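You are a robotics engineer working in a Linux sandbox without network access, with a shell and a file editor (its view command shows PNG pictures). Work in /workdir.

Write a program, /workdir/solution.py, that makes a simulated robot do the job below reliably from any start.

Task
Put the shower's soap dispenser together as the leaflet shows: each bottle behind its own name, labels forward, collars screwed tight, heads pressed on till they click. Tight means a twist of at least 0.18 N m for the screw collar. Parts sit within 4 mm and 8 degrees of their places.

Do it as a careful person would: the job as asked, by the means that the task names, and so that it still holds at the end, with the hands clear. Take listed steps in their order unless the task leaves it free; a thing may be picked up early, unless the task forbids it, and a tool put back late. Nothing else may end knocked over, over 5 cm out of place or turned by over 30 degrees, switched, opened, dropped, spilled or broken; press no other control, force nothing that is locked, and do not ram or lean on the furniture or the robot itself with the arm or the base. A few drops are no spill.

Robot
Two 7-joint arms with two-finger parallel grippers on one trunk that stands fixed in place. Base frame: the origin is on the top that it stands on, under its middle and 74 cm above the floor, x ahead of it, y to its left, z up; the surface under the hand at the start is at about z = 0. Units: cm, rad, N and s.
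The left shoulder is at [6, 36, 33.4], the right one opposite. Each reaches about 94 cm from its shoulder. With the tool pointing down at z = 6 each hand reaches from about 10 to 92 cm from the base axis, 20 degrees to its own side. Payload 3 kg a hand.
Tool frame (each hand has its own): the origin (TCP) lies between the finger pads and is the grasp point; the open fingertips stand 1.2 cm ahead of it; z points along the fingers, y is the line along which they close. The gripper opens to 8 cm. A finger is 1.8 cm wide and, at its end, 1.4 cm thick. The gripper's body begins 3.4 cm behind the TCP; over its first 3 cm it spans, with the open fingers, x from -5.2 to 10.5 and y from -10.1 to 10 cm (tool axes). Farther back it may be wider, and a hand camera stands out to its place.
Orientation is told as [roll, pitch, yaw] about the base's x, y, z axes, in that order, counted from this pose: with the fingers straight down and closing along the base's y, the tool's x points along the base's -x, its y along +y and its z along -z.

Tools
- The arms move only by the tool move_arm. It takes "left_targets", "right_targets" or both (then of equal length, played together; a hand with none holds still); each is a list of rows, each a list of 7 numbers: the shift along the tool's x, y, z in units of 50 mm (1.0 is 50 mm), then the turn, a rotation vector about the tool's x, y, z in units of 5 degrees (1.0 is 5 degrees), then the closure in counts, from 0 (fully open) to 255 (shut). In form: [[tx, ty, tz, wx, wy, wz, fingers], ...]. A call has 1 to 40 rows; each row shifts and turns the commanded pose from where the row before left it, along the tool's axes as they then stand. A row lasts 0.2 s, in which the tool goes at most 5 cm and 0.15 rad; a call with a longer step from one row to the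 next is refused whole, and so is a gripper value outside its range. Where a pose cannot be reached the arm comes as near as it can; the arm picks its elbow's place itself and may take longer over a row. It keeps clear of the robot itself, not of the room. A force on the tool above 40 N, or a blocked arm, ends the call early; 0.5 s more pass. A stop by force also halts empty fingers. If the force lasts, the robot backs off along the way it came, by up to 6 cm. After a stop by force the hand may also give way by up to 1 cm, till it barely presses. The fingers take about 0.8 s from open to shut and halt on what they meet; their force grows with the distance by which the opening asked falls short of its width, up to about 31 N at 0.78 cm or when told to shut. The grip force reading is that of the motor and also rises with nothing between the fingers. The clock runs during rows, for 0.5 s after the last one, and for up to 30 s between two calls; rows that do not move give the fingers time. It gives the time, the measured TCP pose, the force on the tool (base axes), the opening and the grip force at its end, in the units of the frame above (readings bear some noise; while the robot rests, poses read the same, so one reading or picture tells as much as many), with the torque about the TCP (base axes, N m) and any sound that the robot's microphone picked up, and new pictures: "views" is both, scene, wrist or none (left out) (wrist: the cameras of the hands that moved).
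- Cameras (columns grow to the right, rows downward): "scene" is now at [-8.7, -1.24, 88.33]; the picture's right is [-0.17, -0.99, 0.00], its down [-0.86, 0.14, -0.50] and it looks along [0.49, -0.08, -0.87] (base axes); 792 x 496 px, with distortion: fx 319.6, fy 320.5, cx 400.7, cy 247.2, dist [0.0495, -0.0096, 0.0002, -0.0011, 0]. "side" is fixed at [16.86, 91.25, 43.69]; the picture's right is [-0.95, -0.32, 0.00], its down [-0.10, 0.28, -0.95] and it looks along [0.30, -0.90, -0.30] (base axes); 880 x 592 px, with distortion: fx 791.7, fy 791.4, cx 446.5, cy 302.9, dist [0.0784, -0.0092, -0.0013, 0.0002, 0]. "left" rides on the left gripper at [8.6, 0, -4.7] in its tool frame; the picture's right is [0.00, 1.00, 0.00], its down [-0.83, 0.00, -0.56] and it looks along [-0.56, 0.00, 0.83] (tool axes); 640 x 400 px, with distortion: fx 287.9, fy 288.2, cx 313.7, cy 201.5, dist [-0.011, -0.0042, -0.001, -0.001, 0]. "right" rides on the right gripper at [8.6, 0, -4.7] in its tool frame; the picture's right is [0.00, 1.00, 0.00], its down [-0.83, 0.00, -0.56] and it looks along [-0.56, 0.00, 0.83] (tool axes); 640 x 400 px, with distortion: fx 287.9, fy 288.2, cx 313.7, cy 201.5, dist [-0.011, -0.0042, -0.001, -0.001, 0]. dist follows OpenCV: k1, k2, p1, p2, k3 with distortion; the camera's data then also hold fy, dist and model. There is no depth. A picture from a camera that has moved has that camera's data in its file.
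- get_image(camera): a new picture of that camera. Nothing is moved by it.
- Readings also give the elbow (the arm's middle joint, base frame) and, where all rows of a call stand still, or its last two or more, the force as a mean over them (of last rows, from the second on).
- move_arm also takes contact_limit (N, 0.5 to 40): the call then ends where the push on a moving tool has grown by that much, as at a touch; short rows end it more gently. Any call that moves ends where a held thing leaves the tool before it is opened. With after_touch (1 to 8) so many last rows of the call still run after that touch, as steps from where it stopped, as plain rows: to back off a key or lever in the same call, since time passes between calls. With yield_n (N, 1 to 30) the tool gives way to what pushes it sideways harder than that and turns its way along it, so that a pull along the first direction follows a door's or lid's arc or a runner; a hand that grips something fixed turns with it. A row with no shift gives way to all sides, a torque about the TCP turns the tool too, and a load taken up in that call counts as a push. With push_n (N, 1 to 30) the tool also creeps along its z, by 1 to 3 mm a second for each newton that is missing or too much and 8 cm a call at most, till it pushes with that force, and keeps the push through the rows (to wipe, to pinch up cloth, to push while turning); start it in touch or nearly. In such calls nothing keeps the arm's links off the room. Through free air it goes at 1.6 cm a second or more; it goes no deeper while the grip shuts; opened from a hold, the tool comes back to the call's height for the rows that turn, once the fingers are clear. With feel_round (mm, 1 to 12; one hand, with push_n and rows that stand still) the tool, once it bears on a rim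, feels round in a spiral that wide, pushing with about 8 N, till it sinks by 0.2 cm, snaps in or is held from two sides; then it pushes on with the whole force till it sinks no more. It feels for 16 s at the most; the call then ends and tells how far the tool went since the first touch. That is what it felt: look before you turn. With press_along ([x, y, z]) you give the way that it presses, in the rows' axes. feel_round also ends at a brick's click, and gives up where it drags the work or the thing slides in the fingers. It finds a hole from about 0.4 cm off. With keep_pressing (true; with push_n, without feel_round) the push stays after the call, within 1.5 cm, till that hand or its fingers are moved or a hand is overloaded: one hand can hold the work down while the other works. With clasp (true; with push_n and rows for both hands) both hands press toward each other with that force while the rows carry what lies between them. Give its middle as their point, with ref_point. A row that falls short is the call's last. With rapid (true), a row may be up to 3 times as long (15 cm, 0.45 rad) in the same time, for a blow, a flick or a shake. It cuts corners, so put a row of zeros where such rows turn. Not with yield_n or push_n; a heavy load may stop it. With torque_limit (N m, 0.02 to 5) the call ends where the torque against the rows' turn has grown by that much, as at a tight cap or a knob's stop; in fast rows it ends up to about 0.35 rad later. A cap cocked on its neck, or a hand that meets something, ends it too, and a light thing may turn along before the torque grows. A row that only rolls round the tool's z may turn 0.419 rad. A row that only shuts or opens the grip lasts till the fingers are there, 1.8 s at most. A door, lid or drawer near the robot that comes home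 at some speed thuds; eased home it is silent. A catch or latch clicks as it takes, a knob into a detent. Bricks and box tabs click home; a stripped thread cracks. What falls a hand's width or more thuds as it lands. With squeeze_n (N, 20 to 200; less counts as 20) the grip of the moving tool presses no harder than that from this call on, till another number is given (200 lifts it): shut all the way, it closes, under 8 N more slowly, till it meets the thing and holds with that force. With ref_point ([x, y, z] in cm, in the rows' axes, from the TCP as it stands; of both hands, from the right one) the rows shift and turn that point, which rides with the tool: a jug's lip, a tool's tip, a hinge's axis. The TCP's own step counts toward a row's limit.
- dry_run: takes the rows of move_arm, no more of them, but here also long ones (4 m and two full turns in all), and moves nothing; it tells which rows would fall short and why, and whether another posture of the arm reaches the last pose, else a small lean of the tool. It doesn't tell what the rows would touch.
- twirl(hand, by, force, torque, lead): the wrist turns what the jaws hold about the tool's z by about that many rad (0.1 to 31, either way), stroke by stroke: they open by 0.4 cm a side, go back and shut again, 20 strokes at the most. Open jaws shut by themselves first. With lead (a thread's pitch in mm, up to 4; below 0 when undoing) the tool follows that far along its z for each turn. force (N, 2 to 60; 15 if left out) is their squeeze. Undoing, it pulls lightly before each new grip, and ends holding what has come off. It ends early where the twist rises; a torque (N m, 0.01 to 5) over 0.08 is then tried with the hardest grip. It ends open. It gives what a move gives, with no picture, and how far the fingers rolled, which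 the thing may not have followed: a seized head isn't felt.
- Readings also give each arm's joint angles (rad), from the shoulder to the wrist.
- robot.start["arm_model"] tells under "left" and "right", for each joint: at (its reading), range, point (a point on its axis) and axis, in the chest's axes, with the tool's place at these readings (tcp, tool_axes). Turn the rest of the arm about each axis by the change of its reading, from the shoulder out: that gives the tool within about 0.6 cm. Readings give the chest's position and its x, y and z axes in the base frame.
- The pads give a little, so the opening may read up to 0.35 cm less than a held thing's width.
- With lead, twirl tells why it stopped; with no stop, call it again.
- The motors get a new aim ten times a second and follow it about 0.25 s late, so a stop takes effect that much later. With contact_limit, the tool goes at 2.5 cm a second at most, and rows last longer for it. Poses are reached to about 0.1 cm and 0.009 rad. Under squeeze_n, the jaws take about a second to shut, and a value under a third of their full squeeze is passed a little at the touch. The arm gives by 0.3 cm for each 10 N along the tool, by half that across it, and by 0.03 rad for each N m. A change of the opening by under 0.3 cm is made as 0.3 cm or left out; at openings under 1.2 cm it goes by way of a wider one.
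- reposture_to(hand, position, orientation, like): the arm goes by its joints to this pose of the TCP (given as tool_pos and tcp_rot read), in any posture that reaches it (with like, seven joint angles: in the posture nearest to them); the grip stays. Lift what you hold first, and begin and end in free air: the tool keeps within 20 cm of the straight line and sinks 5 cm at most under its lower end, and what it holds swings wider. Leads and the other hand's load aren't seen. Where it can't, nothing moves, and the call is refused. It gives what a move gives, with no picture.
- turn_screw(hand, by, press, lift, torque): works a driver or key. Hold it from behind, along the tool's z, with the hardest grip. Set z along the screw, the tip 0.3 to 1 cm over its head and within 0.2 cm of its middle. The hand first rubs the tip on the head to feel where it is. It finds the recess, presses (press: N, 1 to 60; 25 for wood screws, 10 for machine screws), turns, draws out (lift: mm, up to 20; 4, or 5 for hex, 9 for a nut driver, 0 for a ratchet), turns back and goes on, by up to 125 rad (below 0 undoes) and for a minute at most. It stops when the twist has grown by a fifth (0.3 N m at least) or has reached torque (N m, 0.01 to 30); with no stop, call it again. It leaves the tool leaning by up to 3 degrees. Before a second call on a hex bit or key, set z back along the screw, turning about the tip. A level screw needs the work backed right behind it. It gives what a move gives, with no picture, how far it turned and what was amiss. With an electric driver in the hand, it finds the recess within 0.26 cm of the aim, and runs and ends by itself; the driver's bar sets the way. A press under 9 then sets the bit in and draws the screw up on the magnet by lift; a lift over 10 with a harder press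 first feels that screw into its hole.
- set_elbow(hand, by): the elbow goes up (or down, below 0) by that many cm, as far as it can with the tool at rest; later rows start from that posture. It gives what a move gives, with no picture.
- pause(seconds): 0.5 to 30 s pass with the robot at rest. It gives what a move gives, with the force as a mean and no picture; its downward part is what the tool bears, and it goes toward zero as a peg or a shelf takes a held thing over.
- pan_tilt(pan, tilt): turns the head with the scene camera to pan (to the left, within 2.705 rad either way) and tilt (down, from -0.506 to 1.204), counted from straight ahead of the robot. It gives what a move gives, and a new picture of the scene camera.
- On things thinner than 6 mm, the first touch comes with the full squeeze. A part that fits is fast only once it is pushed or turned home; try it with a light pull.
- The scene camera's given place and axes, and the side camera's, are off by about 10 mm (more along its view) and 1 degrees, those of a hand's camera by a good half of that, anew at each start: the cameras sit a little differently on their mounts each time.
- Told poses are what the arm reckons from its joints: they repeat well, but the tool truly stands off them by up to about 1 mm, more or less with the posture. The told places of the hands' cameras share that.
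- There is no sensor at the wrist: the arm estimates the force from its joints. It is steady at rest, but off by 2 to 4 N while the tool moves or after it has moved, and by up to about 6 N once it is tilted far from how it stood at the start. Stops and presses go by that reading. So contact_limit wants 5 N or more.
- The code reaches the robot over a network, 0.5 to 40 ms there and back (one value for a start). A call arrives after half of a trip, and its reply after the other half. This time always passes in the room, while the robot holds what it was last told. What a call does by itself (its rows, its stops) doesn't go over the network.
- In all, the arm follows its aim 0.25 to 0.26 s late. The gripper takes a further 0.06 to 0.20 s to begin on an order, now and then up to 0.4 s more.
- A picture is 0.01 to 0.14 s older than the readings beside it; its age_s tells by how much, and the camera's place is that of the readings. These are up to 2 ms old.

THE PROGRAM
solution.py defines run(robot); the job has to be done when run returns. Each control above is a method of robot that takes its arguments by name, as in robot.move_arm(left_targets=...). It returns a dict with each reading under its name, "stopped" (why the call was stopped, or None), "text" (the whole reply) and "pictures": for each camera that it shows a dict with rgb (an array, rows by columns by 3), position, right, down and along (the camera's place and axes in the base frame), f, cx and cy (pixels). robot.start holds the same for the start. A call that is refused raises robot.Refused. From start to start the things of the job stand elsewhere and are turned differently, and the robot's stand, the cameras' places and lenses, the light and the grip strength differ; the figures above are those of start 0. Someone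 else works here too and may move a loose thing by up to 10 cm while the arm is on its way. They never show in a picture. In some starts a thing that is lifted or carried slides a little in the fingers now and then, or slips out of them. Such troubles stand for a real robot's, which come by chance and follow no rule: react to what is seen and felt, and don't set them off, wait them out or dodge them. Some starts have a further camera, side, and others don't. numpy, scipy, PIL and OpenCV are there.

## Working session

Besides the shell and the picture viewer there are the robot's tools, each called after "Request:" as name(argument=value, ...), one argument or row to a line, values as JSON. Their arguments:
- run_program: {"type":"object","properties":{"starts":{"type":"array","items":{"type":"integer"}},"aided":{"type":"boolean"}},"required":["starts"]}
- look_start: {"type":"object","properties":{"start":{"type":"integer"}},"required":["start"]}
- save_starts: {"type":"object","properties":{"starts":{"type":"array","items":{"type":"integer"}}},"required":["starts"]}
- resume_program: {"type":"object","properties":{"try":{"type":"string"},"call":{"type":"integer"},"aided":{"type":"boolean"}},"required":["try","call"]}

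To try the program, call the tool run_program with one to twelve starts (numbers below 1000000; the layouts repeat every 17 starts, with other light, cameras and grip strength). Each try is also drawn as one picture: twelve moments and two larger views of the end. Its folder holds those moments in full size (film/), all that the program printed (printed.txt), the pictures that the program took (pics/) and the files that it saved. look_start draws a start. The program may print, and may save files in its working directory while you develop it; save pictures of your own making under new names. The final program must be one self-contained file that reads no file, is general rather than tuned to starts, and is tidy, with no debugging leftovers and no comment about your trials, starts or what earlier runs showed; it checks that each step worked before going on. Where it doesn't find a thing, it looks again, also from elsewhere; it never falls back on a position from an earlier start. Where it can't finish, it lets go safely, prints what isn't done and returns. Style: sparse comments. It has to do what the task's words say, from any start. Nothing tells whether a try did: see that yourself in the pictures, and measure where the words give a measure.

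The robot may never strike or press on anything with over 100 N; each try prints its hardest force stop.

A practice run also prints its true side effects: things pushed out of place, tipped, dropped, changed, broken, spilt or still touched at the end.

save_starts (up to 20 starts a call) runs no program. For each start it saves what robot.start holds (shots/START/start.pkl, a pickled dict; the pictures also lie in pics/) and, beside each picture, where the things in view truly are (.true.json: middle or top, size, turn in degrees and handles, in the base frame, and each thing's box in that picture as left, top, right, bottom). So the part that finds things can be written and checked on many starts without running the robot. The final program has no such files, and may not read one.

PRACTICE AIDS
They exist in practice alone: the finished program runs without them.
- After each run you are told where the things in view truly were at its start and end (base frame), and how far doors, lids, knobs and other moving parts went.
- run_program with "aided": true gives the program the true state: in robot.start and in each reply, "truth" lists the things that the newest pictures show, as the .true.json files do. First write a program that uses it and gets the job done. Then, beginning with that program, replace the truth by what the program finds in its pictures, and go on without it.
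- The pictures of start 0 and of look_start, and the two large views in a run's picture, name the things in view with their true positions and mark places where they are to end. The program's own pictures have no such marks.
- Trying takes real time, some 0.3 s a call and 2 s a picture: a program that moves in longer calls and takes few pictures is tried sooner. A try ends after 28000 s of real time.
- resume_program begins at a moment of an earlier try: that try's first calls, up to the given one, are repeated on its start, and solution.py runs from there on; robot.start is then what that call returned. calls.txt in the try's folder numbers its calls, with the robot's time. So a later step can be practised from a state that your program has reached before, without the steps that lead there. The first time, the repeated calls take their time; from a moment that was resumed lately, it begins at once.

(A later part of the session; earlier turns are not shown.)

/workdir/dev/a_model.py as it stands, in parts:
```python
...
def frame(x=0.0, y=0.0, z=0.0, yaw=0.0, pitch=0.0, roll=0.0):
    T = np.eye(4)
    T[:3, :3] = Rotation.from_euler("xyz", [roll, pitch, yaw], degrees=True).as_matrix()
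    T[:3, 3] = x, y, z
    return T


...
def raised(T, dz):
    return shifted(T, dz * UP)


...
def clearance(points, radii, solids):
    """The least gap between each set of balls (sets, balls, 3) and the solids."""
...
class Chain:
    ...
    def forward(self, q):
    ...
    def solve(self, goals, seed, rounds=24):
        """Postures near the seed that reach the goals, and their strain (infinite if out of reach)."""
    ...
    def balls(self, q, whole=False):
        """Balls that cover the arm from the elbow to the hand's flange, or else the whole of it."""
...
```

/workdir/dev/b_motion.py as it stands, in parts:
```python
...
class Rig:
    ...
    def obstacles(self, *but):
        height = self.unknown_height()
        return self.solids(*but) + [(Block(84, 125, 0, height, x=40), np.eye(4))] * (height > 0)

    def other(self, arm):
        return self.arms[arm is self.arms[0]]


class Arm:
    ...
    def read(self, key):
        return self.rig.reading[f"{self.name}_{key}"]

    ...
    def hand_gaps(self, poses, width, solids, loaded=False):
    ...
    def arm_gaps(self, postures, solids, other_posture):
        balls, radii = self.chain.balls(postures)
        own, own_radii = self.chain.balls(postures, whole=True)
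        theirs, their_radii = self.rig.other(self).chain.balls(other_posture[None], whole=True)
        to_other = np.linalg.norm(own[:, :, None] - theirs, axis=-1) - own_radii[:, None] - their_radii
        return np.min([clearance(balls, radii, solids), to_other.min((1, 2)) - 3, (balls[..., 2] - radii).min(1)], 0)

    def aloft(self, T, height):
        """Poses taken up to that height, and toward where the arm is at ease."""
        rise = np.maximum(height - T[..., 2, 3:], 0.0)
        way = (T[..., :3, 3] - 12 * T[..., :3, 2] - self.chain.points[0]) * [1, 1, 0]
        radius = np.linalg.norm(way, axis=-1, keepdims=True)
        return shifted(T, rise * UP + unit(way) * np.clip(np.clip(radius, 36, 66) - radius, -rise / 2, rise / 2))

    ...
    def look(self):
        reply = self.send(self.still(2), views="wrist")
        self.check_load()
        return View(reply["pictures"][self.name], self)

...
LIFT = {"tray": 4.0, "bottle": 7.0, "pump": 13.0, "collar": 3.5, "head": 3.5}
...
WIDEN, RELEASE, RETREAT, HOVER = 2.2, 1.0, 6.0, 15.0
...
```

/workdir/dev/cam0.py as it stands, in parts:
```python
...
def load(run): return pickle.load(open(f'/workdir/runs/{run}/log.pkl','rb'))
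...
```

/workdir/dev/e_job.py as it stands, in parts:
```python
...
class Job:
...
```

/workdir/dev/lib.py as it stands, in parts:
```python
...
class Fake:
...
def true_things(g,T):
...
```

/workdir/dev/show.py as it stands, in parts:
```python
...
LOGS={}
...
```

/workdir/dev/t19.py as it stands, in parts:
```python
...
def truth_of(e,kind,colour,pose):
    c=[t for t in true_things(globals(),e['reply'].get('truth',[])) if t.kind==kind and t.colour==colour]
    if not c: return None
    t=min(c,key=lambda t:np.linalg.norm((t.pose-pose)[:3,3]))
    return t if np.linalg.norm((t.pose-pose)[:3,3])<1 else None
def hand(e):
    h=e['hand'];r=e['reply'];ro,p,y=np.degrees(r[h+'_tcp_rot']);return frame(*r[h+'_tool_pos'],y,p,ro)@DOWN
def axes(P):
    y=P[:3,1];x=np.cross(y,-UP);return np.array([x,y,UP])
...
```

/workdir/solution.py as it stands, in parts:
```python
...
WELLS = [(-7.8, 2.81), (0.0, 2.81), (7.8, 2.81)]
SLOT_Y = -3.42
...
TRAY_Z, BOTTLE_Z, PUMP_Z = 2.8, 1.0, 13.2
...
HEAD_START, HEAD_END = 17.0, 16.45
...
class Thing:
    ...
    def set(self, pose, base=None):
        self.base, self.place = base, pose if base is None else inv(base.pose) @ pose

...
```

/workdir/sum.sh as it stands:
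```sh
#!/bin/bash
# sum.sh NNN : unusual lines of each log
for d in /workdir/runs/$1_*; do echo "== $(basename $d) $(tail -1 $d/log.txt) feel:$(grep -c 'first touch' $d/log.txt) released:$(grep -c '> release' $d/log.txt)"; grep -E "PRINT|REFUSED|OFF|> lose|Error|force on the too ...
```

View /workdir/start0/pics/000_scene.png

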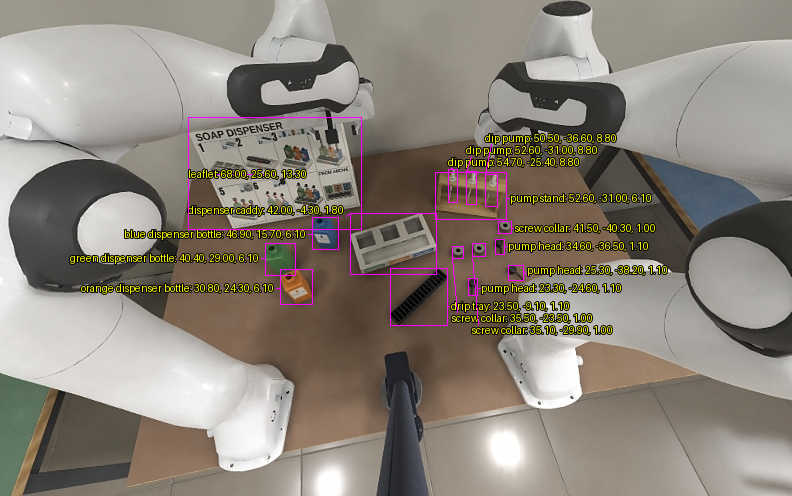

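```bash
cd /workdir; ./sum.sh 015 170 14; ls runs/015_start2; cat runs/015_start2/printed.txt | head -30; sed -n 1,12p runs/015_start2/calls.txt
```

```text
== 015_start1 [  89.9 c39] cpu 22 feel:0 released:0
== 015_start10 [ 928.6 c430] cpu 81 feel:1 released:13
[ 789.9 c335] > lose head [ 22.1 -23.4   0. ]
[ 789.9 c335] PRINT the head is not where it was
== 015_start11 [ 319.2 c186] cpu 46 feel:0 released:3
[ 138.7 c73] > lose green bottle [44.7 18.8  7.1]
[ 138.7 c73] PRINT the green bottle has slipped out of the right hand
[ 237.0 c146] > lose blue bottle [51.  -1.   7.8]
[ 237.0 c146] PRINT the blue bottle has slipped out of the right hand
[ 319.2 c186] PRINT Not done: the blue bottle is nowhere to be seen
== 015_start12 [1377.4 c642] cpu 123 feel:6 released:17
[  87.3 c35] PRINT no clear way for the left arm
[  87.3 c35] PRINT no clear way for the left arm
[  87.3 c35] PRINT no clear way for the left arm
[  87.3 c35] PRINT no clear way for the left arm
[ 107.0 c40] PRINT the right hand does not reach the tray that way
[ 115.8 c43] PRINT no clear way for the left arm
[ 659.3 c327] PRINT the collar is not where it was
[ 865.4 c395] PRINT the collar does not go into its place
[1070.1 c454] PRINT the head does not go into its place
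[1104.7 c472] PRINT the head does not go into its place
[1139.0 c490] PRINT the head does not go into its place
[1173.4 c508] PRINT the head does not go into its place
== 015_start2 [ 228.5 c111] cpu 44 feel:0 released:1
[ 150.5 c73] > lose green bottle [44.2 18.  25.4]
[ 150.5 c73] PRINT the green bottle has slipped out of the right hand
[ 228.5 c111] PRINT Not done: the green bottle is nowhere to be seen
== 015_start3 [ 953.0 c420] cpu 74 feel:3 released:13
[ 900.1 c387] PRINT no clear way for the left arm
[ 900.1 c387] PRINT no clear way for the left arm
== 015_start5 [1097.4 c530] cpu 105 feel:3 released:14
[ 131.4 c69] > lose green bottle [40.3 25.8  7. ]
[ 131.4 c69] PRINT the green bottle has slipped out of the right hand
[ 191.8 c115] > lose orange bottle [22.6  7.5  6.5]
[ 191.8 c115] PRINT the orange bottle has slipped out of the right hand
[ 575.5 c315] REFUSED reposture_to it found no way there; nothing moved {'position': [45.24, -19.62, 20.43], 'orientation': [-0.0, -0.27, -0.72], 'like': [0.34, -0.19, 0.
[ 875.5 c389] PRINT no clear way for the left arm
[ 898.5 c399] > lose head [ 26.8 -42.8   0. ]
[ 898.5 c399] PRINT the head is not where it was
[ 909.8 c404] PRINT no clear way for the left arm
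[ 976.4 c448] REFUSED reposture_to it found no way there; nothing moved {'position': [45.23, -19.75, 24.11], 'orientation': [0.01, -0.26, -0.97], 'like': [0.37, -0.25, 0.
== 015_start7 [1080.8 c487] cpu 82 feel:3 released:14
== 015_start8 [1025.8 c480] cpu 75 feel:6 released:12
[ 161.5 c93] PRINT no clear way for the right arm
[ 161.5 c93] PRINT no clear way for the right arm
[ 161.5 c93] PRINT no clear way for the right arm
[ 161.5 c93] PRINT no clear way for the right arm
[ 716.0 c340] PRINT the collar does not go into its place
[ 925.5 c426] PRINT the head does not go into its place
[ 959.0 c444] PRINT the head does not go into its place
[ 993.2 c463] PRINT the head does not go into its place
[1025.8 c480] PRINT the head does not go into its place
[1025.8 c480] PRINT the left hand cannot bring the head to its place
[1025.8 c480] PRINT the left hand cannot bring the head to its place
[1025.8 c480] PRINT the left hand cannot bring the head to its place
[1025.8 c480] PRINT the left hand cannot bring the head to its place
[1025.8 c480] PRINT Not done: the head cannot be put down
== 015_start9 [  68.6 c35] cpu 19 feel:0 released:0
calls.txt
film
film.png
log.pkl
log.txt
pics
printed.txt
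solution.py
Not done: the green bottle is nowhere to be seen
1 3.0 s reposture_to
2 5.2 s reposture_to
3 6.2 s move_arm
4 8.2 s reposture_to
5 9.1 s move_arm
6 11.8 s reposture_to
7 14.0 s reposture_to
8 16.9 s reposture_to
9 19.1 s reposture_to
10 20.0 s move_arm
11 22.0 s reposture_to
12 22.9 s move_arm
```

```bash
cd /workdir; for s in 2 11 ; do echo == $s; grep -n -B14 -A4 "> lose" runs/015_start$s/log.txt | cut -c1-200 | head -60; done
```

```text
== 2
14-[ 112.5 c49]     v15 see_hold tray s0.81 n427 moved 0.05/0.1 err 0.02 0.04 0.14 yaw 0.0 tilt 0/0.1
15-[ 112.5 c49]     v15 see_hold tray s0.81 n427 moved 0.05/0.3 err 0.00 0.04 0.17 yaw 0.0 tilt 0/0.2
16-[ 114.9 c51]     v16 follow caddy s0.71 n621 moved 0.03/0.1 err 0.01 -0.03 0.00 yaw 0.2 tilt 0/0.0
17-[ 114.9 c51]     v16 see_hold tray s0.78 n426 moved 0.03/0.1 err -0.00 0.11 0.10 yaw 0.0 tilt 0/0.1
18-[ 114.9 c51]     v16 see_hold tray s0.82 n426 moved 0.08/0.6 err -0.03 0.11 0.18 yaw 0.0 tilt 0/0.4
19-[ 118.5 c53]    move_arm left stopped:  row 7 (left hand): TOUCH heard: None [49.08, -14.52, 5.15] [-3.3, 2.1, 1.7] 3.74
20-[ 119.4 c54]     v17 see_hold tray s0.79 n380 moved 0.02/0.1 err -0.08 0.04 0.17 yaw 0.3 tilt 0/0.3
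21-[ 119.4 c54]     v17 see_hold tray s0.81 n382 moved 0.05/0.0 err -0.07 0.04 0.21 yaw 0.3 tilt 0/0.3
22-[ 119.4 c54] > release tcp z 5.15 over seat 0.17
23-[ 121.6 c56] > take green bottle right cost 2.7 at [44.5 18.5  0. ] lean 0 final True
24-[ 139.1 c64]     v18 follow green bottle s0.94 n171 moved 0.14/2.5 err -0.10 0.13 0.00 yaw -1.2 tilt 0/0.0
25-[ 142.7 c68]     v19 follow green bottle s0.93 n227 moved 0.06/0.9 err -0.13 0.18 0.00 yaw -0.3 tilt 0/0.0
26-[ 148.4 c72] > put 
27-[ 150.5 c73]    move_arm right stopped:  row 5 (right hand): the held thing left the tool heard: thud [44.17, 17.93, 35.02] [-0.2, 1.0, 0.1] 1.89
28:[ 150.5 c73] > lose green bottle [44.2 18.  25.4]
29-[ 150.5 c73] PRINT the green bottle has slipped out of the right hand
30-[ 152.6 c75] > search 1 views ['green bottle'][('green dispenser bottle', [46.3, 28.3, 2.5], -62.0, 90)]
31-[ 152.6 c75] > search 1 views ['green bottle'][('green dispenser bottle', [46.3, 28.3, 2.5], -62.0, 90)]
32-[ 155.4 c77] > search 1 views ['green bottle'][('green dispenser bottle', [46.3, 28.3, 2.5], -62.0, 90)]
== 11
10-[ 103.8 c50]     v14 follow caddy s0.95 n401 moved 0.03/0.0 err 0.04 -0.14 0.00 yaw -0.5 tilt 0/0.0
11-[ 103.8 c50]     v14 see_hold tray s0.77 n457 moved 0.02/0.1 err -0.03 -0.10 0.11 yaw -0.3 tilt 0/0.1
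12-[ 103.8 c50]     v14 see_hold tray s0.78 n456 moved 0.07/0.3 err -0.04 -0.09 0.16 yaw -0.3 tilt 0/0.2
13-[ 106.0 c52]     v15 follow caddy s0.85 n479 moved 0.04/0.0 err 0.01 -0.17 0.00 yaw -0.5 tilt 0/0.0
14-[ 106.0 c52]     v15 see_hold tray s0.73 n457 moved 0.02/0.1 err -0.07 -0.05 0.16 yaw 0.2 tilt 0/0.0
15-[ 106.0 c52]     v15 see_hold tray s0.67 n448 moved 0.29/0.1 err -0.17 -0.13 -0.10 yaw 0.2 tilt 0/0.0
16-[ 109.1 c54]    move_arm left stopped:  row 6 (left hand): TOUCH heard: None [61.92, -10.91, 5.08] [-0.4, 1.0, 0.1] 3.72
17-[ 110.0 c55]     v16 see_hold tray s0.79 n408 moved 0.02/0.1 err -0.11 -0.12 0.12 yaw -0.3 tilt 0/0.1
18-[ 110.0 c55]     v16 see_hold tray s0.80 n409 moved 0.07/0.2 err -0.11 -0.12 0.17 yaw -0.3 tilt 0/0.1
19-[ 110.0 c55] > release tcp z 5.08 over seat 0.12
20-[ 112.2 c57] > take green bottle right cost 2.6 at [45.  18.8  0. ] lean 0 final True
21-[ 129.4 c65]     v17 follow green bottle s0.95 n167 moved 0.24/0.3 err -0.17 0.01 0.00 yaw 0.4 tilt 0/0.0
22-[ 133.1 c69]     v18 follow green bottle s0.90 n221 moved 0.09/0.2 err -0.26 0.00 0.00 yaw 0.6 tilt 0/0.0
23-[ 138.7 c73]    move_arm right stopped:  row 5 (right hand): the held thing left the tool heard: None [44.63, 18.83, 16.62] [1.3, 1.4, -0.9] 0.88
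24:[ 138.7 c73] > lose green bottle [44.7 18.8  7.1]
25-[ 138.7 c73] PRINT the green bottle has slipped out of the right hand
26-[ 143.7 c77] > search 1 views ['green bottle'][('green dispenser bottle', [44.6, 17.7, 6.1], -10.0, 0)]
27-[ 143.7 c77] > search 1 views [][]
28-[ 146.2 c79]     v20 follow green bottle s0.80 n112 moved 0.09/0.2 err -0.10 0.09 0.00 yaw -0.1 tilt 0/0.0
--
55-[ 211.8 c125]     v31 see_hold orange bottle s0.89 n192 moved 0.02/0.0 err 0.18 0.08 0.10 yaw 0.4 tilt 0/0.1
56-[ 211.8 c125]     v31 see_hold orange bottle s0.89 n192 moved 0.02/0.0 err 0.18 0.08 0.10 yaw 0.4 tilt 0/0.1
57-[ 213.7 c127]     v32 follow caddy s0.83 n319 moved 0.02/0.1 err 0.14 0.09 0.00 yaw -0.1 tilt 0/0.0
58-[ 213.7 c127]     v32 see_hold orange bottle s0.88 n192 moved 0.02/0.0 err 0.27 0.11 0.11 yaw -0.1 tilt 0/0.1
59-[ 213.7 c127]     v32 see_hold orange bottle s0.88 n192 moved 0.02/0.0 err 0.27 0.11 0.10 yaw -0.1 tilt 0/0.1
60-[ 217.4 c129]    move_arm right stopped:  row 10 (right hand): TOUCH heard: None [59.0, -16.98, 10.59] [1.3, 0.1, 1.6] 4.99
61-[ 218.4 c130]     v33 see_hold orange bottle s0.85 n152 moved 0.03/0.0 err 0.25 0.16 0.12 yaw -0.2 tilt 1/0.4
62-[ 218.4 c130]     v33 see_hold orange bottle s0.84 n152 moved 0.03/0.2 err 0.23 0.16 0.13 yaw -0.2 tilt 1/0.3
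63-[ 218.4 c130] > release tcp z 10.59 over seat 0.12
64-[ 220.4 c132] > take blue bottle right cost 2.6 at [51.3 -1.3  0. ] lean 0 final True
65-[ 226.9 c137]     v34 follow blue bottle s0.90 n168 moved 0.28/0.3 err -0.16 0.27 0.00 yaw 0.3 tilt 0/0.0
66-[ 230.5 c141]     v35 follow blue bottle s0.89 n221 moved 0.07/0.3 err -0.22 0.31 0.00 yaw -0.0 tilt 0/0.0
67-[ 236.3 c145] > put 
68-[ 237.0 c146]    move_arm right stopped:  row 1 (right hand): the held thing left the tool heard: None [51.03, -1.03, 17.42] [-0.7, 1.5, -2.4] 0.0
69:[ 237.0 c146] > lose blue bottle [51.  -1.   7.8]
70-[ 237.0 c146] PRINT the blue bottle has slipped out of the right hand
71-[ 241.8 c150] > search 1 views ['blue bottle'][('blue dispenser bottle', [55.0, 1.0, 6.2], -58.0, 39)]
72-[ 241.8 c150] > search 1 views ['blue bottle'][('blue dispenser bottle', [55.0, 1.0, 6.2], -58.0, 39)]
73-[ 244.5 c152] > search 1 views ['blue bottle'][('blue dispenser bottle', [55.0, 1.0, 6.2], -58.0, 39)]
```

```bash
cd /workdir; grep -n "take head" runs/015_start8/log.txt | head; awk 'NR>=285' runs/015_start8/log.txt | grep -v "follow caddy" | awk '!(/see_hold/ && (++k%2==0))' | cut -c1-330 | head -64
```

```text
259:[ 837.0 c366] > take head left cost 2.3 at [ 17.5 -12.4   0. ] lean 0 final True
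278:[ 871.1 c394] > take head left cost 2.8 at [ 25.6 -22.9   0. ] lean 15 final True
[ 894.3 c411]     v96 see_hold head s0.45 n49 moved 0.04/0.2 err -0.15 -0.07 0.07 yaw 6.6 tilt 0/0.1
[ 896.2 c413]     v97 see_part pump s0.44 n45 moved 0.00/0.0 err -0.04 0.03 0.00 yaw -0.4 tilt 0/0.0
[ 896.2 c413]     v97 see_hold head s0.57 n61 moved 0.19/0.0 err 0.02 0.03 0.15 yaw 6.6 tilt 1/0.2
[ 898.3 c415]     v98 see_part pump s0.53 n60 moved 0.06/0.0 err -0.18 -0.02 0.00 yaw -0.5 tilt 0/0.0
[ 898.3 c415]     v98 see_hold head s0.53 n59 moved 0.14/0.1 err 0.05 0.04 0.25 yaw 8.6 tilt 1/0.3
[ 900.7 c417]    move_arm left stopped:  row 5 (left hand): TOUCH heard: None [42.63, 1.84, 19.04] [0.3, -1.0, -0.5] 2.07
[ 925.5 c426]   TEXT move_arm left joints allow a turn about the tool's z of: [1.396, -4.363] / the left tool went since the first touch: [-0.01, -0.01, 0.0] [[0.679, 0.145, 0.01, 2.293, 0.321, 0.843, -2.283]]
[ 925.5 c426]    move_arm left stopped: None heard: None [42.72, 1.82, 18.16] [-1.7, -1.3, 6.3] 2.07
[ 925.5 c426] PRINT the head does not go into its place
[ 930.3 c431]     v99 see_part pump s0.15 n45 moved 0.06/0.0 err -0.09 0.01 -5.80 yaw -0.4 tilt 1/0.0
[ 930.3 c431]     v99 see_hold head s0.45 n47 moved 0.26/0.6 err -0.14 -0.11 2.78 yaw 8.3 tilt 41/0.6
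[ 932.2 c433]     v100 see_part pump s0.35 n45 moved 0.10/0.0 err -0.47 -0.21 -5.60 yaw -0.4 tilt 0/0.0
[ 932.2 c433]     v100 see_hold head s0.46 n46 moved 0.07/0.6 err -0.26 -0.18 2.75 yaw 7.7 tilt 41/0.2
[ 934.3 c435]     v101 see_part pump s0.08 n59 moved 0.09/0.0 err -1.03 -0.22 -2.50 yaw -0.5 tilt 1/0.0
[ 934.3 c435]     v101 see_hold head s0.43 n53 moved 0.15/0.4 err -0.15 -0.13 2.87 yaw 8.2 tilt 42/0.1
[ 936.2 c437]    move_arm left stopped:  row 2 (left hand): TOUCH heard: None [43.27, 1.97, 20.62] [0.7, -4.0, -1.8] 2.07
[ 959.0 c444]   TEXT move_arm left joints allow a turn about the tool's z of: [1.396, -4.363] / the left tool went since the first touch: [0.02, 0.13, -0.01] [[0.635, 0.103, 0.037, 2.279, 0.318, 0.883, -2.231]]
[ 959.0 c444]    move_arm left stopped: None heard: None [43.46, 2.03, 20.59] [-0.5, -1.7, 5.4] 2.07
[ 959.0 c444] PRINT the head does not go into its place
[ 962.5 c448]     v102 see_part pump s0.10 n44 moved 0.03/0.0 err -0.74 -0.34 -5.70 yaw -0.5 tilt 2/0.0
[ 962.5 c448]     v102 see_hold head s0.46 n50 moved 0.10/0.6 err -0.21 -0.18 2.74 yaw 7.8 tilt 43/0.3
[ 964.4 c450]     v103 see_part pump s0.33 n44 moved 0.27/0.0 err -1.07 -0.22 -5.60 yaw -0.2 tilt 2/0.0
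[ 964.4 c450]     v103 see_hold head s0.47 n50 moved 0.13/0.6 err -0.23 -0.13 2.83 yaw 8.1 tilt 43/0.1
[ 966.5 c452]     v104 see_part pump s0.06 n58 moved 0.11/0.0 err -1.09 -0.32 -2.50 yaw -0.4 tilt 3/0.0
[ 966.5 c452]     v104 see_hold head s0.40 n49 moved 0.13/0.9 err -0.24 -0.14 2.82 yaw 8.2 tilt 44/0.3
[ 968.5 c454]    move_arm left stopped:  row 2 (left hand): TOUCH heard: None [43.28, 2.04, 20.53] [0.0, -0.7, 0.4] 2.07
[ 993.2 c463]   TEXT move_arm left joints allow a turn about the tool's z of: [1.396, -4.363] / the left tool went since the first touch: [0.01, 0.15, 0.02] [[0.599, 0.117, 0.07, 2.276, 0.312, 0.894, -2.246]]
[ 993.2 c463]    move_arm left stopped: None heard: None [43.25, 2.2, 19.96] [-0.1, -4.1, 4.6] 2.07
[ 993.2 c463] PRINT the head does not go into its place
[ 996.7 c467]     v105 see_part pump s0.10 n44 moved 0.08/0.0 err -1.13 -0.16 -6.30 yaw -0.5 tilt 4/0.0
[ 996.7 c467]     v105 see_hold head s0.30 n57 moved 0.45/1.3 err -0.26 -0.12 2.80 yaw 6.9 tilt 48/0.9
[ 998.8 c469]     v106 see_part pump s0.26 n44 moved 0.12/0.0 err -1.37 -0.24 -5.80 yaw -0.5 tilt 6/0.0
[ 998.8 c469]     v106 see_hold head s0.30 n57 moved 0.03/0.3 err -0.33 -0.22 2.83 yaw 6.8 tilt 49/0.4
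[1001.1 c471]     v107 see_part pump s0.08 n62 moved 0.08/0.0 err -1.39 -0.36 -2.40 yaw -0.5 tilt 6/0.0
[1001.1 c471]     v107 see_hold head s0.31 n58 moved 0.05/1.2 err -0.28 -0.12 2.82 yaw 5.6 tilt 49/0.5
[1003.0 c473]    move_arm left stopped:  row 2 (left hand): TOUCH heard: None [43.12, 1.98, 19.84] [0.1, -2.2, 0.5] 2.07
[1025.8 c480]   TEXT move_arm left joints allow a turn about the tool's z of: [1.396, -4.363] / the left tool went since the first touch: [-0.02, 0.02, -0.01] [[0.576, 0.115, 0.105, 2.283, 0.291, 0.869, -2.236]]
[1025.8 c480]    move_arm left stopped: None heard: None [43.2, 1.97, 19.85] [-1.1, -0.6, 5.2] 2.07
[1025.8 c480] PRINT the head does not go into its place
[1025.8 c480] > put 
[1025.8 c480] PRINT the left hand cannot bring the head to its place
[1025.8 c480] PRINT the left hand cannot bring the head to its place
[1025.8 c480] PRINT the left hand cannot bring the head to its place
[1025.8 c480] PRINT the left hand cannot bring the head to its place
[1025.8 c480] PRINT Not done: the head cannot be put down
[1025.8 c480] cpu 75
```

```bash
cd /workdir/dev; cat > t27.py <<'E'
"""true motion of the held thing in the hand"""
from t19 import *
np.set_printoptions(precision=2,suppress=True,linewidth=170)
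for d in sorted(glob.glob(f'/workdir/runs/{sys.argv[1]}_*')):
    run=os.path.basename(d);look(run,0);prev=None;last=None
    for n,e in enumerate(LOGS[run]):
        P=hand(e);held=[t for t in e['things'] if t[3]=='Arm']
        cur=None
        if not held:
            prev=None
            for k,c,guess,doubt,pivot,pose,score in e['fits']:
                t=truth_of(e,k,c,pose)
                if t is not None: last=t
            continue
        k,c,pose,_=held[0]
        T=[t for t in true_things(globals(),e['reply'].get('truth',[])) if t.kind==k and t.colour==c]
        if not T: continue
        t=min(T,key=lambda t:np.linalg.norm((t.pose-pose)[:3,3]))
        A=axes(P);rel=A@(t.pose-P)[:3,3];err=A@(t.pose-pose)[:3,3]
        if prev is None:
            if np.abs(err).max()>.3 or t.tilt>1: print(run,n,k,'first',err,t.tilt)
        elif np.abs(rel-prev).max()>.12: print(run,n,k,'moved',rel-prev,t.tilt)
        prev=rel
    del LOGS[run]
E
python t27.py 015 | head -70
```

```text
015_start12 17 tray moved [-0.03 -0.01  0.13] 0
015_start12 71 collar moved [-0.08 -0.02 -0.13] 3
015_start12 72 collar moved [ 0.08 -0.1   0.22] 0
015_start12 90 collar moved [-0.11 -0.06 -0.24] 6
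015_start12 95 collar moved [ 0.04 -0.05  0.18] 1
015_start12 102 head moved [ 0.05 -0.12  0.04] 0
015_start3 13 tray first [ 0.14 -0.09 -1.04] 4
015_start3 14 tray moved [-0.11 -0.01  0.9 ] 1
015_start3 23 bottle moved [ 0.11 -0.02  0.12] 1
015_start3 60 collar moved [-0.06 -0.01  0.12] 1
015_start3 68 collar moved [ 0.02  0.04 -0.19] 1
015_start3 87 head first [-0.33 -0.05 -0.06] 0
015_start5 75 collar moved [-0.01  0.01 -0.13] 5
015_start5 76 collar moved [ 0.09 -0.02  0.26] 1
015_start7 30 bottle moved [-0.02  0.04  0.18] 0
015_start7 73 collar moved [0.03 0.04 0.15] 1
015_start7 90 collar moved [0.02 0.06 0.2 ] 1
015_start8 49 pump first [0.3  0.01 0.02] 0
015_start8 82 collar moved [-0.03  0.01 -0.24] 9
015_start8 83 collar moved [0.01 0.05 0.31] 3
015_start8 92 head moved [ 0.09 -0.   -0.15] 4
015_start8 98 head moved [ 0.01  0.   -0.24] 1
015_start8 99 head moved [ 0.05 -0.08 -2.17] 41
015_start8 105 head moved [-0.    0.01  0.35] 48
```

```bash
cd /workdir/dev; python show.py 015_start8:98:200,100,240 015_start8:99:200,100,240 015_start8:101:200,100,240 015_start12:102:200,100,240; sed -n 415,430p ../runs/015_start8/calls.txt;  grep -n -A22 "1039\|104[0-9]\.[0-9] c" ../runs/015_start12/log.txt | grep -v "follow caddy" | cut -c1-250 | head -30
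```

```text
415 898.3 s move_arm
416 899.2 s move_arm
417 900.7 s move_arm
418 901.6 s move_arm
419 902.5 s move_arm
420 903.5 s move_arm
421 904.4 s move_arm
422 905.3 s move_arm
423 906.2 s move_arm
424 907.1 s move_arm
425 908.6 s move_arm
426 925.5 s move_arm
427 926.5 s move_arm
428 927.8 s move_arm
429 928.5 s move_arm
430 929.4 s move_arm
296:[1040.3 c441]     v100 see_part pump s0.34 n40 moved 0.09/0.0 err -0.02 0.00 -0.00 yaw -0.2 tilt 0/0.0
297:[1040.3 c441]     v100 see_hold head s0.64 n54 moved 0.06/0.2 err -0.04 -0.07 -0.02 yaw -0.1 tilt 0/0.2
298:[1040.3 c441]     v100 see_hold head s0.66 n89 moved 0.10/5.2 err -0.04 -0.06 0.04 yaw 0.2 tilt 0/5.3
300:[1042.3 c443]     v101 see_part pump s0.38 n38 moved 0.09/0.0 err -0.03 0.01 -0.00 yaw -0.2 tilt 0/0.0
301:[1042.3 c443]     v101 see_hold head s0.66 n53 moved 0.07/0.1 err -0.09 -0.06 -0.01 yaw -0.2 tilt 0/0.4
302:[1042.3 c443]     v101 see_hold head s0.66 n89 moved 0.08/5.2 err -0.10 -0.07 0.03 yaw 0.1 tilt 0/4.9
304:[1044.5 c445]     v102 see_part pump s0.00 n15 moved 0.00/0.0 err 0.02 0.07 -0.00 yaw -0.1 tilt 0/0.0
305:[1044.5 c445]     v102 see_hold head s0.69 n54 moved 0.05/0.1 err 0.00 -0.15 -0.05 yaw -0.3 tilt 0/0.1
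306:[1044.5 c445]     v102 see_hold head s0.67 n87 moved 0.17/4.9 err 0.01 -0.07 0.07 yaw -0.1 tilt 0/4.9
307:[1047.2 c447]    move_arm left stopped:  row 6 (left hand): TOUCH heard: None [41.04, 4.61, 18.66] [-1.0, -0.3, 0.8] 2.13
308-[1070.1 c454]   TEXT move_arm left joints allow a turn about the tool's z of: [2.618, -2.967] / the left tool went since the first touch: [0.02, -0.01, 0.01] [[0.738, 0.007, -0.009, 2.487, 0.005, 0.641, -0.901]]
309-[1070.1 c454]    move_arm left stopped: None heard: None [41.17, 4.55, 18.66] [-1.8, 0.2, 7.8] 2.13
310-[1070.1 c454] PRINT the head does not go into its place
312-[1074.8 c459]     v103 see_part pump s0.37 n38 moved 0.09/0.0 err -0.05 0.12 -0.00 yaw -0.2 tilt 0/0.0
313-[1074.8 c459]     v103 see_hold head s0.66 n54 moved 0.09/0.3 err 0.01 -0.10 0.03 yaw 0.1 tilt 0/0.3
314-[1074.8 c459]     v103 see_hold head s0.66 n89 moved 0.12/5.2 err 0.01 -0.09 0.09 yaw 0.4 tilt 0/5.0
316-[1076.8 c461]     v104 see_part pump s0.34 n40 moved 0.09/0.0 err -0.04 0.11 -0.00 yaw -0.2 tilt 0/0.0
317-[1076.8 c461]     v104 see_hold head s0.60 n55 moved 0.07/0.2 err -0.05 -0.06 0.05 yaw -0.5 tilt 0/0.3
318-[1076.8 c461]     v104 see_hold head s0.80 n67 moved 0.10/5.1 err -0.07 -0.04 0.10 yaw -0.5 tilt 0/5.4
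320-[1079.0 c463]     v105 see_part pump s0.31 n22 moved 0.02/0.0 err -0.03 0.16 -0.00 yaw 0.2 tilt 0/0.0
321-[1079.0 c463]     v105 see_hold head s0.85 n66 moved 0.04/0.0 err -0.04 0.05 0.14 yaw -0.2 tilt 5/0.4
322-[1079.0 c463]     v105 see_hold head s0.70 n83 moved 0.12/0.1 err -0.04 0.11 0.22 yaw -0.2 tilt 5/0.4
323-[1081.8 c465]    move_arm left stopped:  row 5 (left hand): TOUCH heard: None [41.14, 4.47, 18.69] [-0.9, 1.0, 0.3] 2.13
324-[1104.7 c472]   TEXT move_arm left joints allow a turn about the tool's z of: [2.793, -2.793] / the left tool went since the first touch: [-0.03, -0.03, 0.0] [[0.705, 0.033, 0.042, 2.436, -0.099, 0.731, -0.764]]
325-[1104.7 c472]    move_arm left stopped: None heard: None [41.16, 4.4, 18.68] [-0.4, 0.7, 11.4] 2.13
326-[1104.7 c472] PRINT the head does not go into its place
328-[1109.0 c477]     v106 see_part pump s0.00 n21 moved 0.00/0.0 err -0.07 0.09 -0.00 yaw -0.0 tilt 0/0.0
329-[1109.0 c477]     v106 see_hold head s0.82 n67 moved 0.05/0.2 err -0.11 0.01 0.13 yaw -0.7 tilt 5/0.2
```

View /workdir/v/a.png

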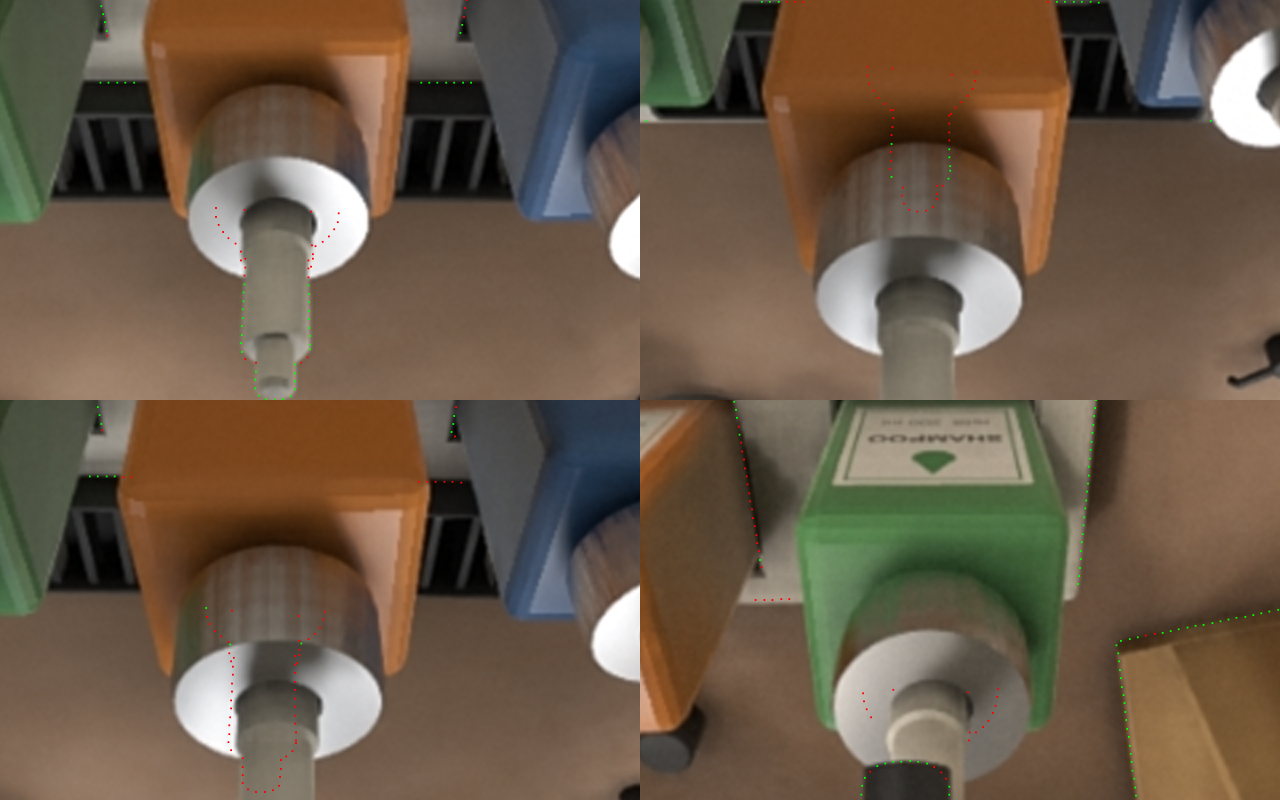

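```bash
cd /workdir/dev; cat > rep.py <<'E'
"""rebuild a Job at a logged look"""
from show import *
np.set_printoptions(precision=2,suppress=True,linewidth=170)
def state(run,n):
    v,T,e=look(run,n);s=int(run.split('start')[1])
    start=pickle.load(open(f'/workdir/shots/{s%17}/start.pkl','rb'));job=Job(Fake(start));rig=job.rig;rig.reading=e['reply']
    for t,(k,c,p,b) in zip(rig.things,e['things']): t.set(p)
    for t,(k,c,p,b) in zip(rig.things,e['things']):
        if b=='Thing': t.set(p,job.scene.stand if k=='pump' and p[2,3]<12.6 else job.caddy)
    return job,rig,e
E
cat > t28.py <<'E'
from rep import *
import re
for run,call in (('015_start12',35),('015_start3',387),('015_start8',93),('015_start5',389)):
    look(run,0);n=max(i for i,e in enumerate(LOGS[run]) if e['call']<=call);job,rig,e=state(run,n);print(run,n,e['call'],e['hand'])
    print(os.popen(f"grep -B3 -m1 'c{call}. PRINT no clear' /workdir/runs/{run}/log.txt | cut -c1-150").read())
    for a in rig.arms: print(a.name,a.pose[:3,3],a.joints)
    a=[a for a in rig.arms if a.name==e['hand']][0];solids=rig.obstacles();other=rig.other(a).joints
    for height in (0,22,30,40,52):
        ends=np.array([a.aloft(a.pose,height),a.aloft(a.home,height)]);(first,last),strain=a.chain.solve(ends,np.array([a.joints,a.home_posture]))
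        swing=np.linspace(first,last,31);legs=np.linspace(a.joints,first,6)[1:]
        print(height,strain,[(a.hand_gaps(a.chain.forward(q)[2],8,solids).min().round(1),a.arm_gaps(q,solids,other).min().round(1),a.arm_gaps(q,solids,other).argmin()) for q in (swing,legs)])
    del LOGS[run]
E
python t28.py; tail -12 ../runs/015_start1/log.txt | cut -c1-160; grep follow ../runs/015_start9/log.txt | cut -c1-160
```

```text
015_start12 11 35 left
[  81.7 c33]     v10 follow green bottle s0.84 n120 moved 0.17/0.9 err -0.05 0.01 0.00 yaw -2.2 tilt 0/0.0
[  87.3 c35]     v11 follow blue bottle s0.97 n113 moved 0.12/0.6 err 0.05 -0.01 0.00 yaw -0.2 tilt 0/0.0
[  87.3 c35] > take tray left cost 6.4 at [ 14.7 -17.4   0. ] lean 0 final True
[  87.3 c35] PRINT no clear way for the left arm

left [29.7  35.25 24.4 ] [ 0.03 -0.8   0.    2.97 -0.    1.18 -0.01]
right [ 19.94 -88.01  45.01] [-1.26 -0.08 -0.05  1.86 -0.    1.36  0.  ]
0 [2.16 0.  ] [(np.float64(7.8), np.float64(8.7), np.int64(0)), (np.float64(7.8), np.float64(8.7), np.int64(0))]
22 [2.16 0.  ] [(np.float64(7.8), np.float64(8.7), np.int64(0)), (np.float64(7.8), np.float64(8.7), np.int64(0))]
30 [0.15 0.  ] [(np.float64(10.5), np.float64(13.5), np.int64(0)), (np.float64(8.4), np.float64(9.7), np.int64(0))]
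40 [0. 0.] [(np.float64(22.8), np.float64(48.2), np.int64(3)), (np.float64(9.6), np.float64(11.7), np.int64(0))]
52 [0. 0.] [(np.float64(30.2), np.float64(48.2), np.int64(3)), (np.float64(10.8), np.float64(13.5), np.int64(0))]
015_start3 89 377 left
[ 896.9 c384]    move_arm left stopped: None heard: snap [45.04, 3.07, 17.89] [-1.6, 4.9, 19.3] 2.11
[ 897.8 c385] > release tcp z 17.87 over seat 0.11
[ 900.1 c387] > take head left cost 4.6 at [ 13.1 -18.2   0. ] lean 15 final True
[ 900.1 c387] PRINT no clear way for the left arm

left [44.96  3.23 20.09] [ 0.94  0.08 -0.24  2.34  0.01  0.73 -0.55]
right [ 20.11 -87.98  44.98] [-1.18 -0.08 -0.12  1.86 -0.01  1.36  0.01]
0 [0. 0.] [(np.float64(-0.0), np.float64(9.9), np.int64(6)), (np.float64(1.8), np.float64(17.3), np.int64(0))]
22 [0. 0.] [(np.float64(0.6), np.float64(12.3), np.int64(4)), (np.float64(1.9), np.float64(17.4), np.int64(0))]
30 [0. 0.] [(np.float64(8.2), np.float64(19.7), np.int64(0)), (np.float64(2.8), np.float64(17.8), np.int64(0))]
40 [0. 0.] [(np.float64(18.1), np.float64(21.0), np.int64(1)), (np.float64(3.0), np.float64(18.1), np.int64(0))]
52 [0. 0.] [(np.float64(30.0), np.float64(20.9), np.int64(1)), (np.float64(4.2), np.float64(18.0), np.int64(0))]
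015_start8 24 89 right
[ 152.2 c85]     v23 follow orange bottle s0.96 n206 moved 0.03/0.0 err -0.02 0.05 0.00 yaw 0.6 tilt 0/0.0
[ 155.8 c89]     v24 follow orange bottle s0.85 n266 moved 0.05/0.2 err 0.01 0.10 0.00 yaw 0.9 tilt 0/0.0
[ 161.5 c93] > put 
[ 161.5 c93] PRINT no clear way for the right arm

left [19.97 88.01 45.01] [-1.3  -0.08 -0.01  1.86 -0.    1.36  0.  ]
right [32.47 30.18 12.57] [ 1.13  0.65  0.06  1.76  0.03  0.47 -0.23]
0 [0. 0.] [(np.float64(0.4), np.float64(2.9), np.int64(0)), (np.float64(1.7), np.float64(2.9), np.int64(4))]
22 [0. 0.] [(np.float64(9.0), np.float64(0.3), np.int64(0)), (np.float64(3.0), np.float64(0.3), np.int64(4))]
30 [0. 0.] [(np.float64(10.3), np.float64(-0.0), np.int64(0)), (np.float64(3.8), np.float64(-0.5), np.int64(3))]
40 [0. 0.] [(np.float64(11.5), np.float64(5.2), np.int64(0)), (np.float64(5.1), np.float64(-0.2), np.int64(2))]
52 [0. 0.] [(np.float64(11.7), np.float64(4.8), np.int64(0)), (np.float64(7.0), np.float64(0.1), np.int64(1))]
015_start5 87 383 left
[ 874.2 c388]   TEXT twirl fingers rolled: 0.384 / strokes: 2 / stopped: the twist at the wrist rose to the torque asked for [[0.801, 0.543, 0.283, 1.
[ 874.2 c388]    twirl left stopped: the twist at the wrist rose to the torque asked for heard: None [37.37, -20.28, 14.13] [-0.3, -0.5, 0.8] 5.03
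[ 875.5 c389] > take head left cost 6.0 at [ 18.9 -21.2   0. ] lean 15 final True
[ 875.5 c389] PRINT no clear way for the left arm

left [ 37.62 -20.31  18.5 ] [ 1.    0.46  0.06  1.83 -0.04  0.85 -0.74]
right [ 20.08 -87.92  45.  ] [-1.22 -0.08 -0.08  1.86 -0.01  1.36  0.01]
0 [0. 0.] [(np.float64(0.6), np.float64(8.4), np.int64(12)), (np.float64(2.0), np.float64(9.4), np.int64(4))]
22 [0. 0.] [(np.float64(2.8), np.float64(8.8), np.int64(12)), (np.float64(2.2), np.float64(9.9), np.int64(4))]
30 [0. 0.] [(np.float64(8.0), np.float64(10.3), np.int64(0)), (np.float64(3.1), np.float64(10.0), np.int64(3))]
40 [0. 0.] [(np.float64(10.8), np.float64(11.7), np.int64(0)), (np.float64(4.7), np.float64(10.0), np.int64(1))]
52 [0. 0.] [(np.float64(10.6), np.float64(10.6), np.int64(0)), (np.float64(6.7), np.float64(10.0), np.int64(0))]
         ~~~~~^^^^^^^
  File "solution.py", line 1325, in run
    Job(robot).run()
    ~~~~~~~~~~~~~~^^
  File "solution.py", line 1311, in run
    scene.face(bottle, views)
    ~~~~~~~~~~^^^^^^^^^^^^^^^
  File "solution.py", line 1077, in face
    raise Slipped(f"the label of the {bottle.name} is not to be seen")
<run_path>.Slipped: the label of the green bottle is not to be seen

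[  89.9 c39] cpu 22
```

```bash
cd /workdir/dev; cat > t28.py <<'E'
from rep import *
for run,call,kind in (('015_start12',35,'tray'),('015_start3',387,'head'),('015_start5',389,'head')):
    look(run,0);n=max(i for i,e in enumerate(LOGS[run]) if e['call']<=call);job,rig,e=state(run,n);sc=job.scene
    if kind=='tray': things,seat=[sc.tray],frame(0,SLOT_Y,TRAY_Z)
    else: things,seat=[h for h in sc.heads if h.base is None and h.pose[2,3]<1],frame(*WELLS[2 if '3' in run[-1] else 0],HEAD_END)
    thing,plan=job.planner.plan(things,job.caddy.pose@seat);a=plan.arm;print(run,a.name,plan.cost,thing.pose[:3,3],plan.pick)
    goal=a.aloft(raised(thing.pose@plan.grasp,LIFT[kind]),HOVER);posture=plan.pick;solids=rig.obstacles();other=rig.other(a).joints
    for height in (0,18,22,30,40,52):
        ends=np.array([a.aloft(a.pose,height),a.aloft(goal,height)]);(first,last),strain=a.chain.solve(ends,np.array([a.joints,posture]))
        out=[]
        for q in (np.linspace(first,last,31),np.linspace(last,posture,6)):
            b,r=a.chain.balls(q);per=[clearance(b,r,[s]).min() for s in solids]
            out+=[f"hand {a.hand_gaps(a.chain.forward(q)[2],8,solids).min():.1f} arm {a.arm_gaps(q,solids,other).min():.1f}@{a.arm_gaps(q,solids,other).argmin()} solid{np.argmin(per)} {min(per):.1f}"]
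        print(height,strain,out)
    del LOGS[run]
E
python t28.py; python show.py 015_start1:0 015_start1:10 015_start1:11 015_start1:12; grep -c . ../runs/015_start1/log.txt; grep -v "^ " ../runs/015_start1/log.txt | cut -c1-140 | head -12
```

```text
015_start12 left 6.409178273684829 [ 14.67 -17.44   0.  ] [ 1.42  0.19 -0.    2.36 -0.    0.6   0.23]
0 [2.16 0.  ] ['hand 6.4 arm 0.3@30 solid2 0.3', 'hand 6.4 arm 0.3@0 solid2 0.3']
18 [2.16 0.  ] ['hand 6.4 arm 0.3@30 solid2 0.3', 'hand 6.4 arm 0.3@0 solid2 0.3']
22 [2.16 0.  ] ['hand 6.4 arm 0.3@30 solid2 0.3', 'hand 6.4 arm 0.3@5 solid2 0.3']
30 [0.15 0.  ] ['hand 6.4 arm 0.1@30 solid2 0.1', 'hand 6.4 arm 0.1@0 solid2 0.1']
40 [0. 0.] ['hand 6.4 arm -0.0@30 solid2 -0.0', 'hand 6.4 arm -0.0@0 solid2 -0.0']
52 [0. 0.] ['hand 6.4 arm -0.1@30 solid2 -0.1', 'hand 4.8 arm -0.9@4 solid2 -0.1']
015_start3 right 9.615656716106837 [ 13.15 -18.2    0.  ] [ 0.8  -0.19 -0.03  2.86  0.54  1.16  0.35]
0 [0.   0.77] ['hand 6.6 arm 0.9@26 solid16 9.0', 'hand 9.7 arm 3.1@0 solid49 9.8']
18 [0.   0.36] ['hand 8.1 arm -0.4@26 solid49 9.5', 'hand 9.7 arm 1.9@0 solid49 9.4']
22 [0.   0.12] ['hand 9.1 arm -1.4@27 solid49 10.4', 'hand 9.7 arm 0.1@0 solid49 9.2']
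30 [0.   0.11] ['hand 14.1 arm -3.3@28 solid9 18.3', 'hand 9.7 arm -2.2@0 solid49 8.8']
40 [0.   0.11] ['hand 17.7 arm -3.3@28 solid9 20.3', 'hand 9.7 arm -3.6@1 solid49 8.9']
52 [0.   0.13] ['hand 23.0 arm 2.9@30 solid2 20.9', 'hand 9.7 arm -4.9@2 solid49 9.0']
015_start5 left 5.994262213781991 [ 18.91 -21.23   0.  ] [ 1.1   0.35  0.22  2.14  0.31  0.59 -1.49]
0 [0.   0.07] ['hand 1.0 arm 0.4@30 solid2 7.3', 'hand 7.3 arm 0.4@5 solid2 7.3']
18 [0.   0.07] ['hand 1.1 arm -0.3@30 solid2 7.0', 'hand 7.3 arm -0.3@0 solid2 7.0']
22 [0.   0.06] ['hand 3.6 arm 0.0@30 solid2 6.7', 'hand 7.3 arm -0.4@2 solid2 6.7']
30 [0.   0.05] ['hand 8.9 arm 1.0@30 solid2 6.6', 'hand 7.3 arm -0.4@3 solid2 6.6']
40 [0.   0.04] ['hand 10.8 arm 3.9@30 solid2 7.0', 'hand 7.3 arm -0.7@4 solid2 6.8']
52 [0.   0.03] ['hand 14.6 arm 5.1@30 solid2 7.2', 'hand 7.3 arm -1.2@3 solid2 7.2']
20
[  23.7 c14] > search 4 views ['leaflet'][]
[  60.6 c30] > search 10 views ['leaflet', 'stand', 'green bottle', 'orange bottle', 'blue bottle', 'tray', 'pump', 'pump', 'pump', 'collar'
[  79.6 c34] > search 1 views ['leaflet'][]
[  79.6 c34] > search 4 views ['leaflet'][]
[  84.1 c36] > search 1 views ['leaflet'][]
[  84.1 c36] > search 4 views [][]
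[  89.9 c39] Traceback (most recent call last):
<run_path>.Slipped: the label of the green bottle is not to be seen

[  89.9 c39] cpu 22
```

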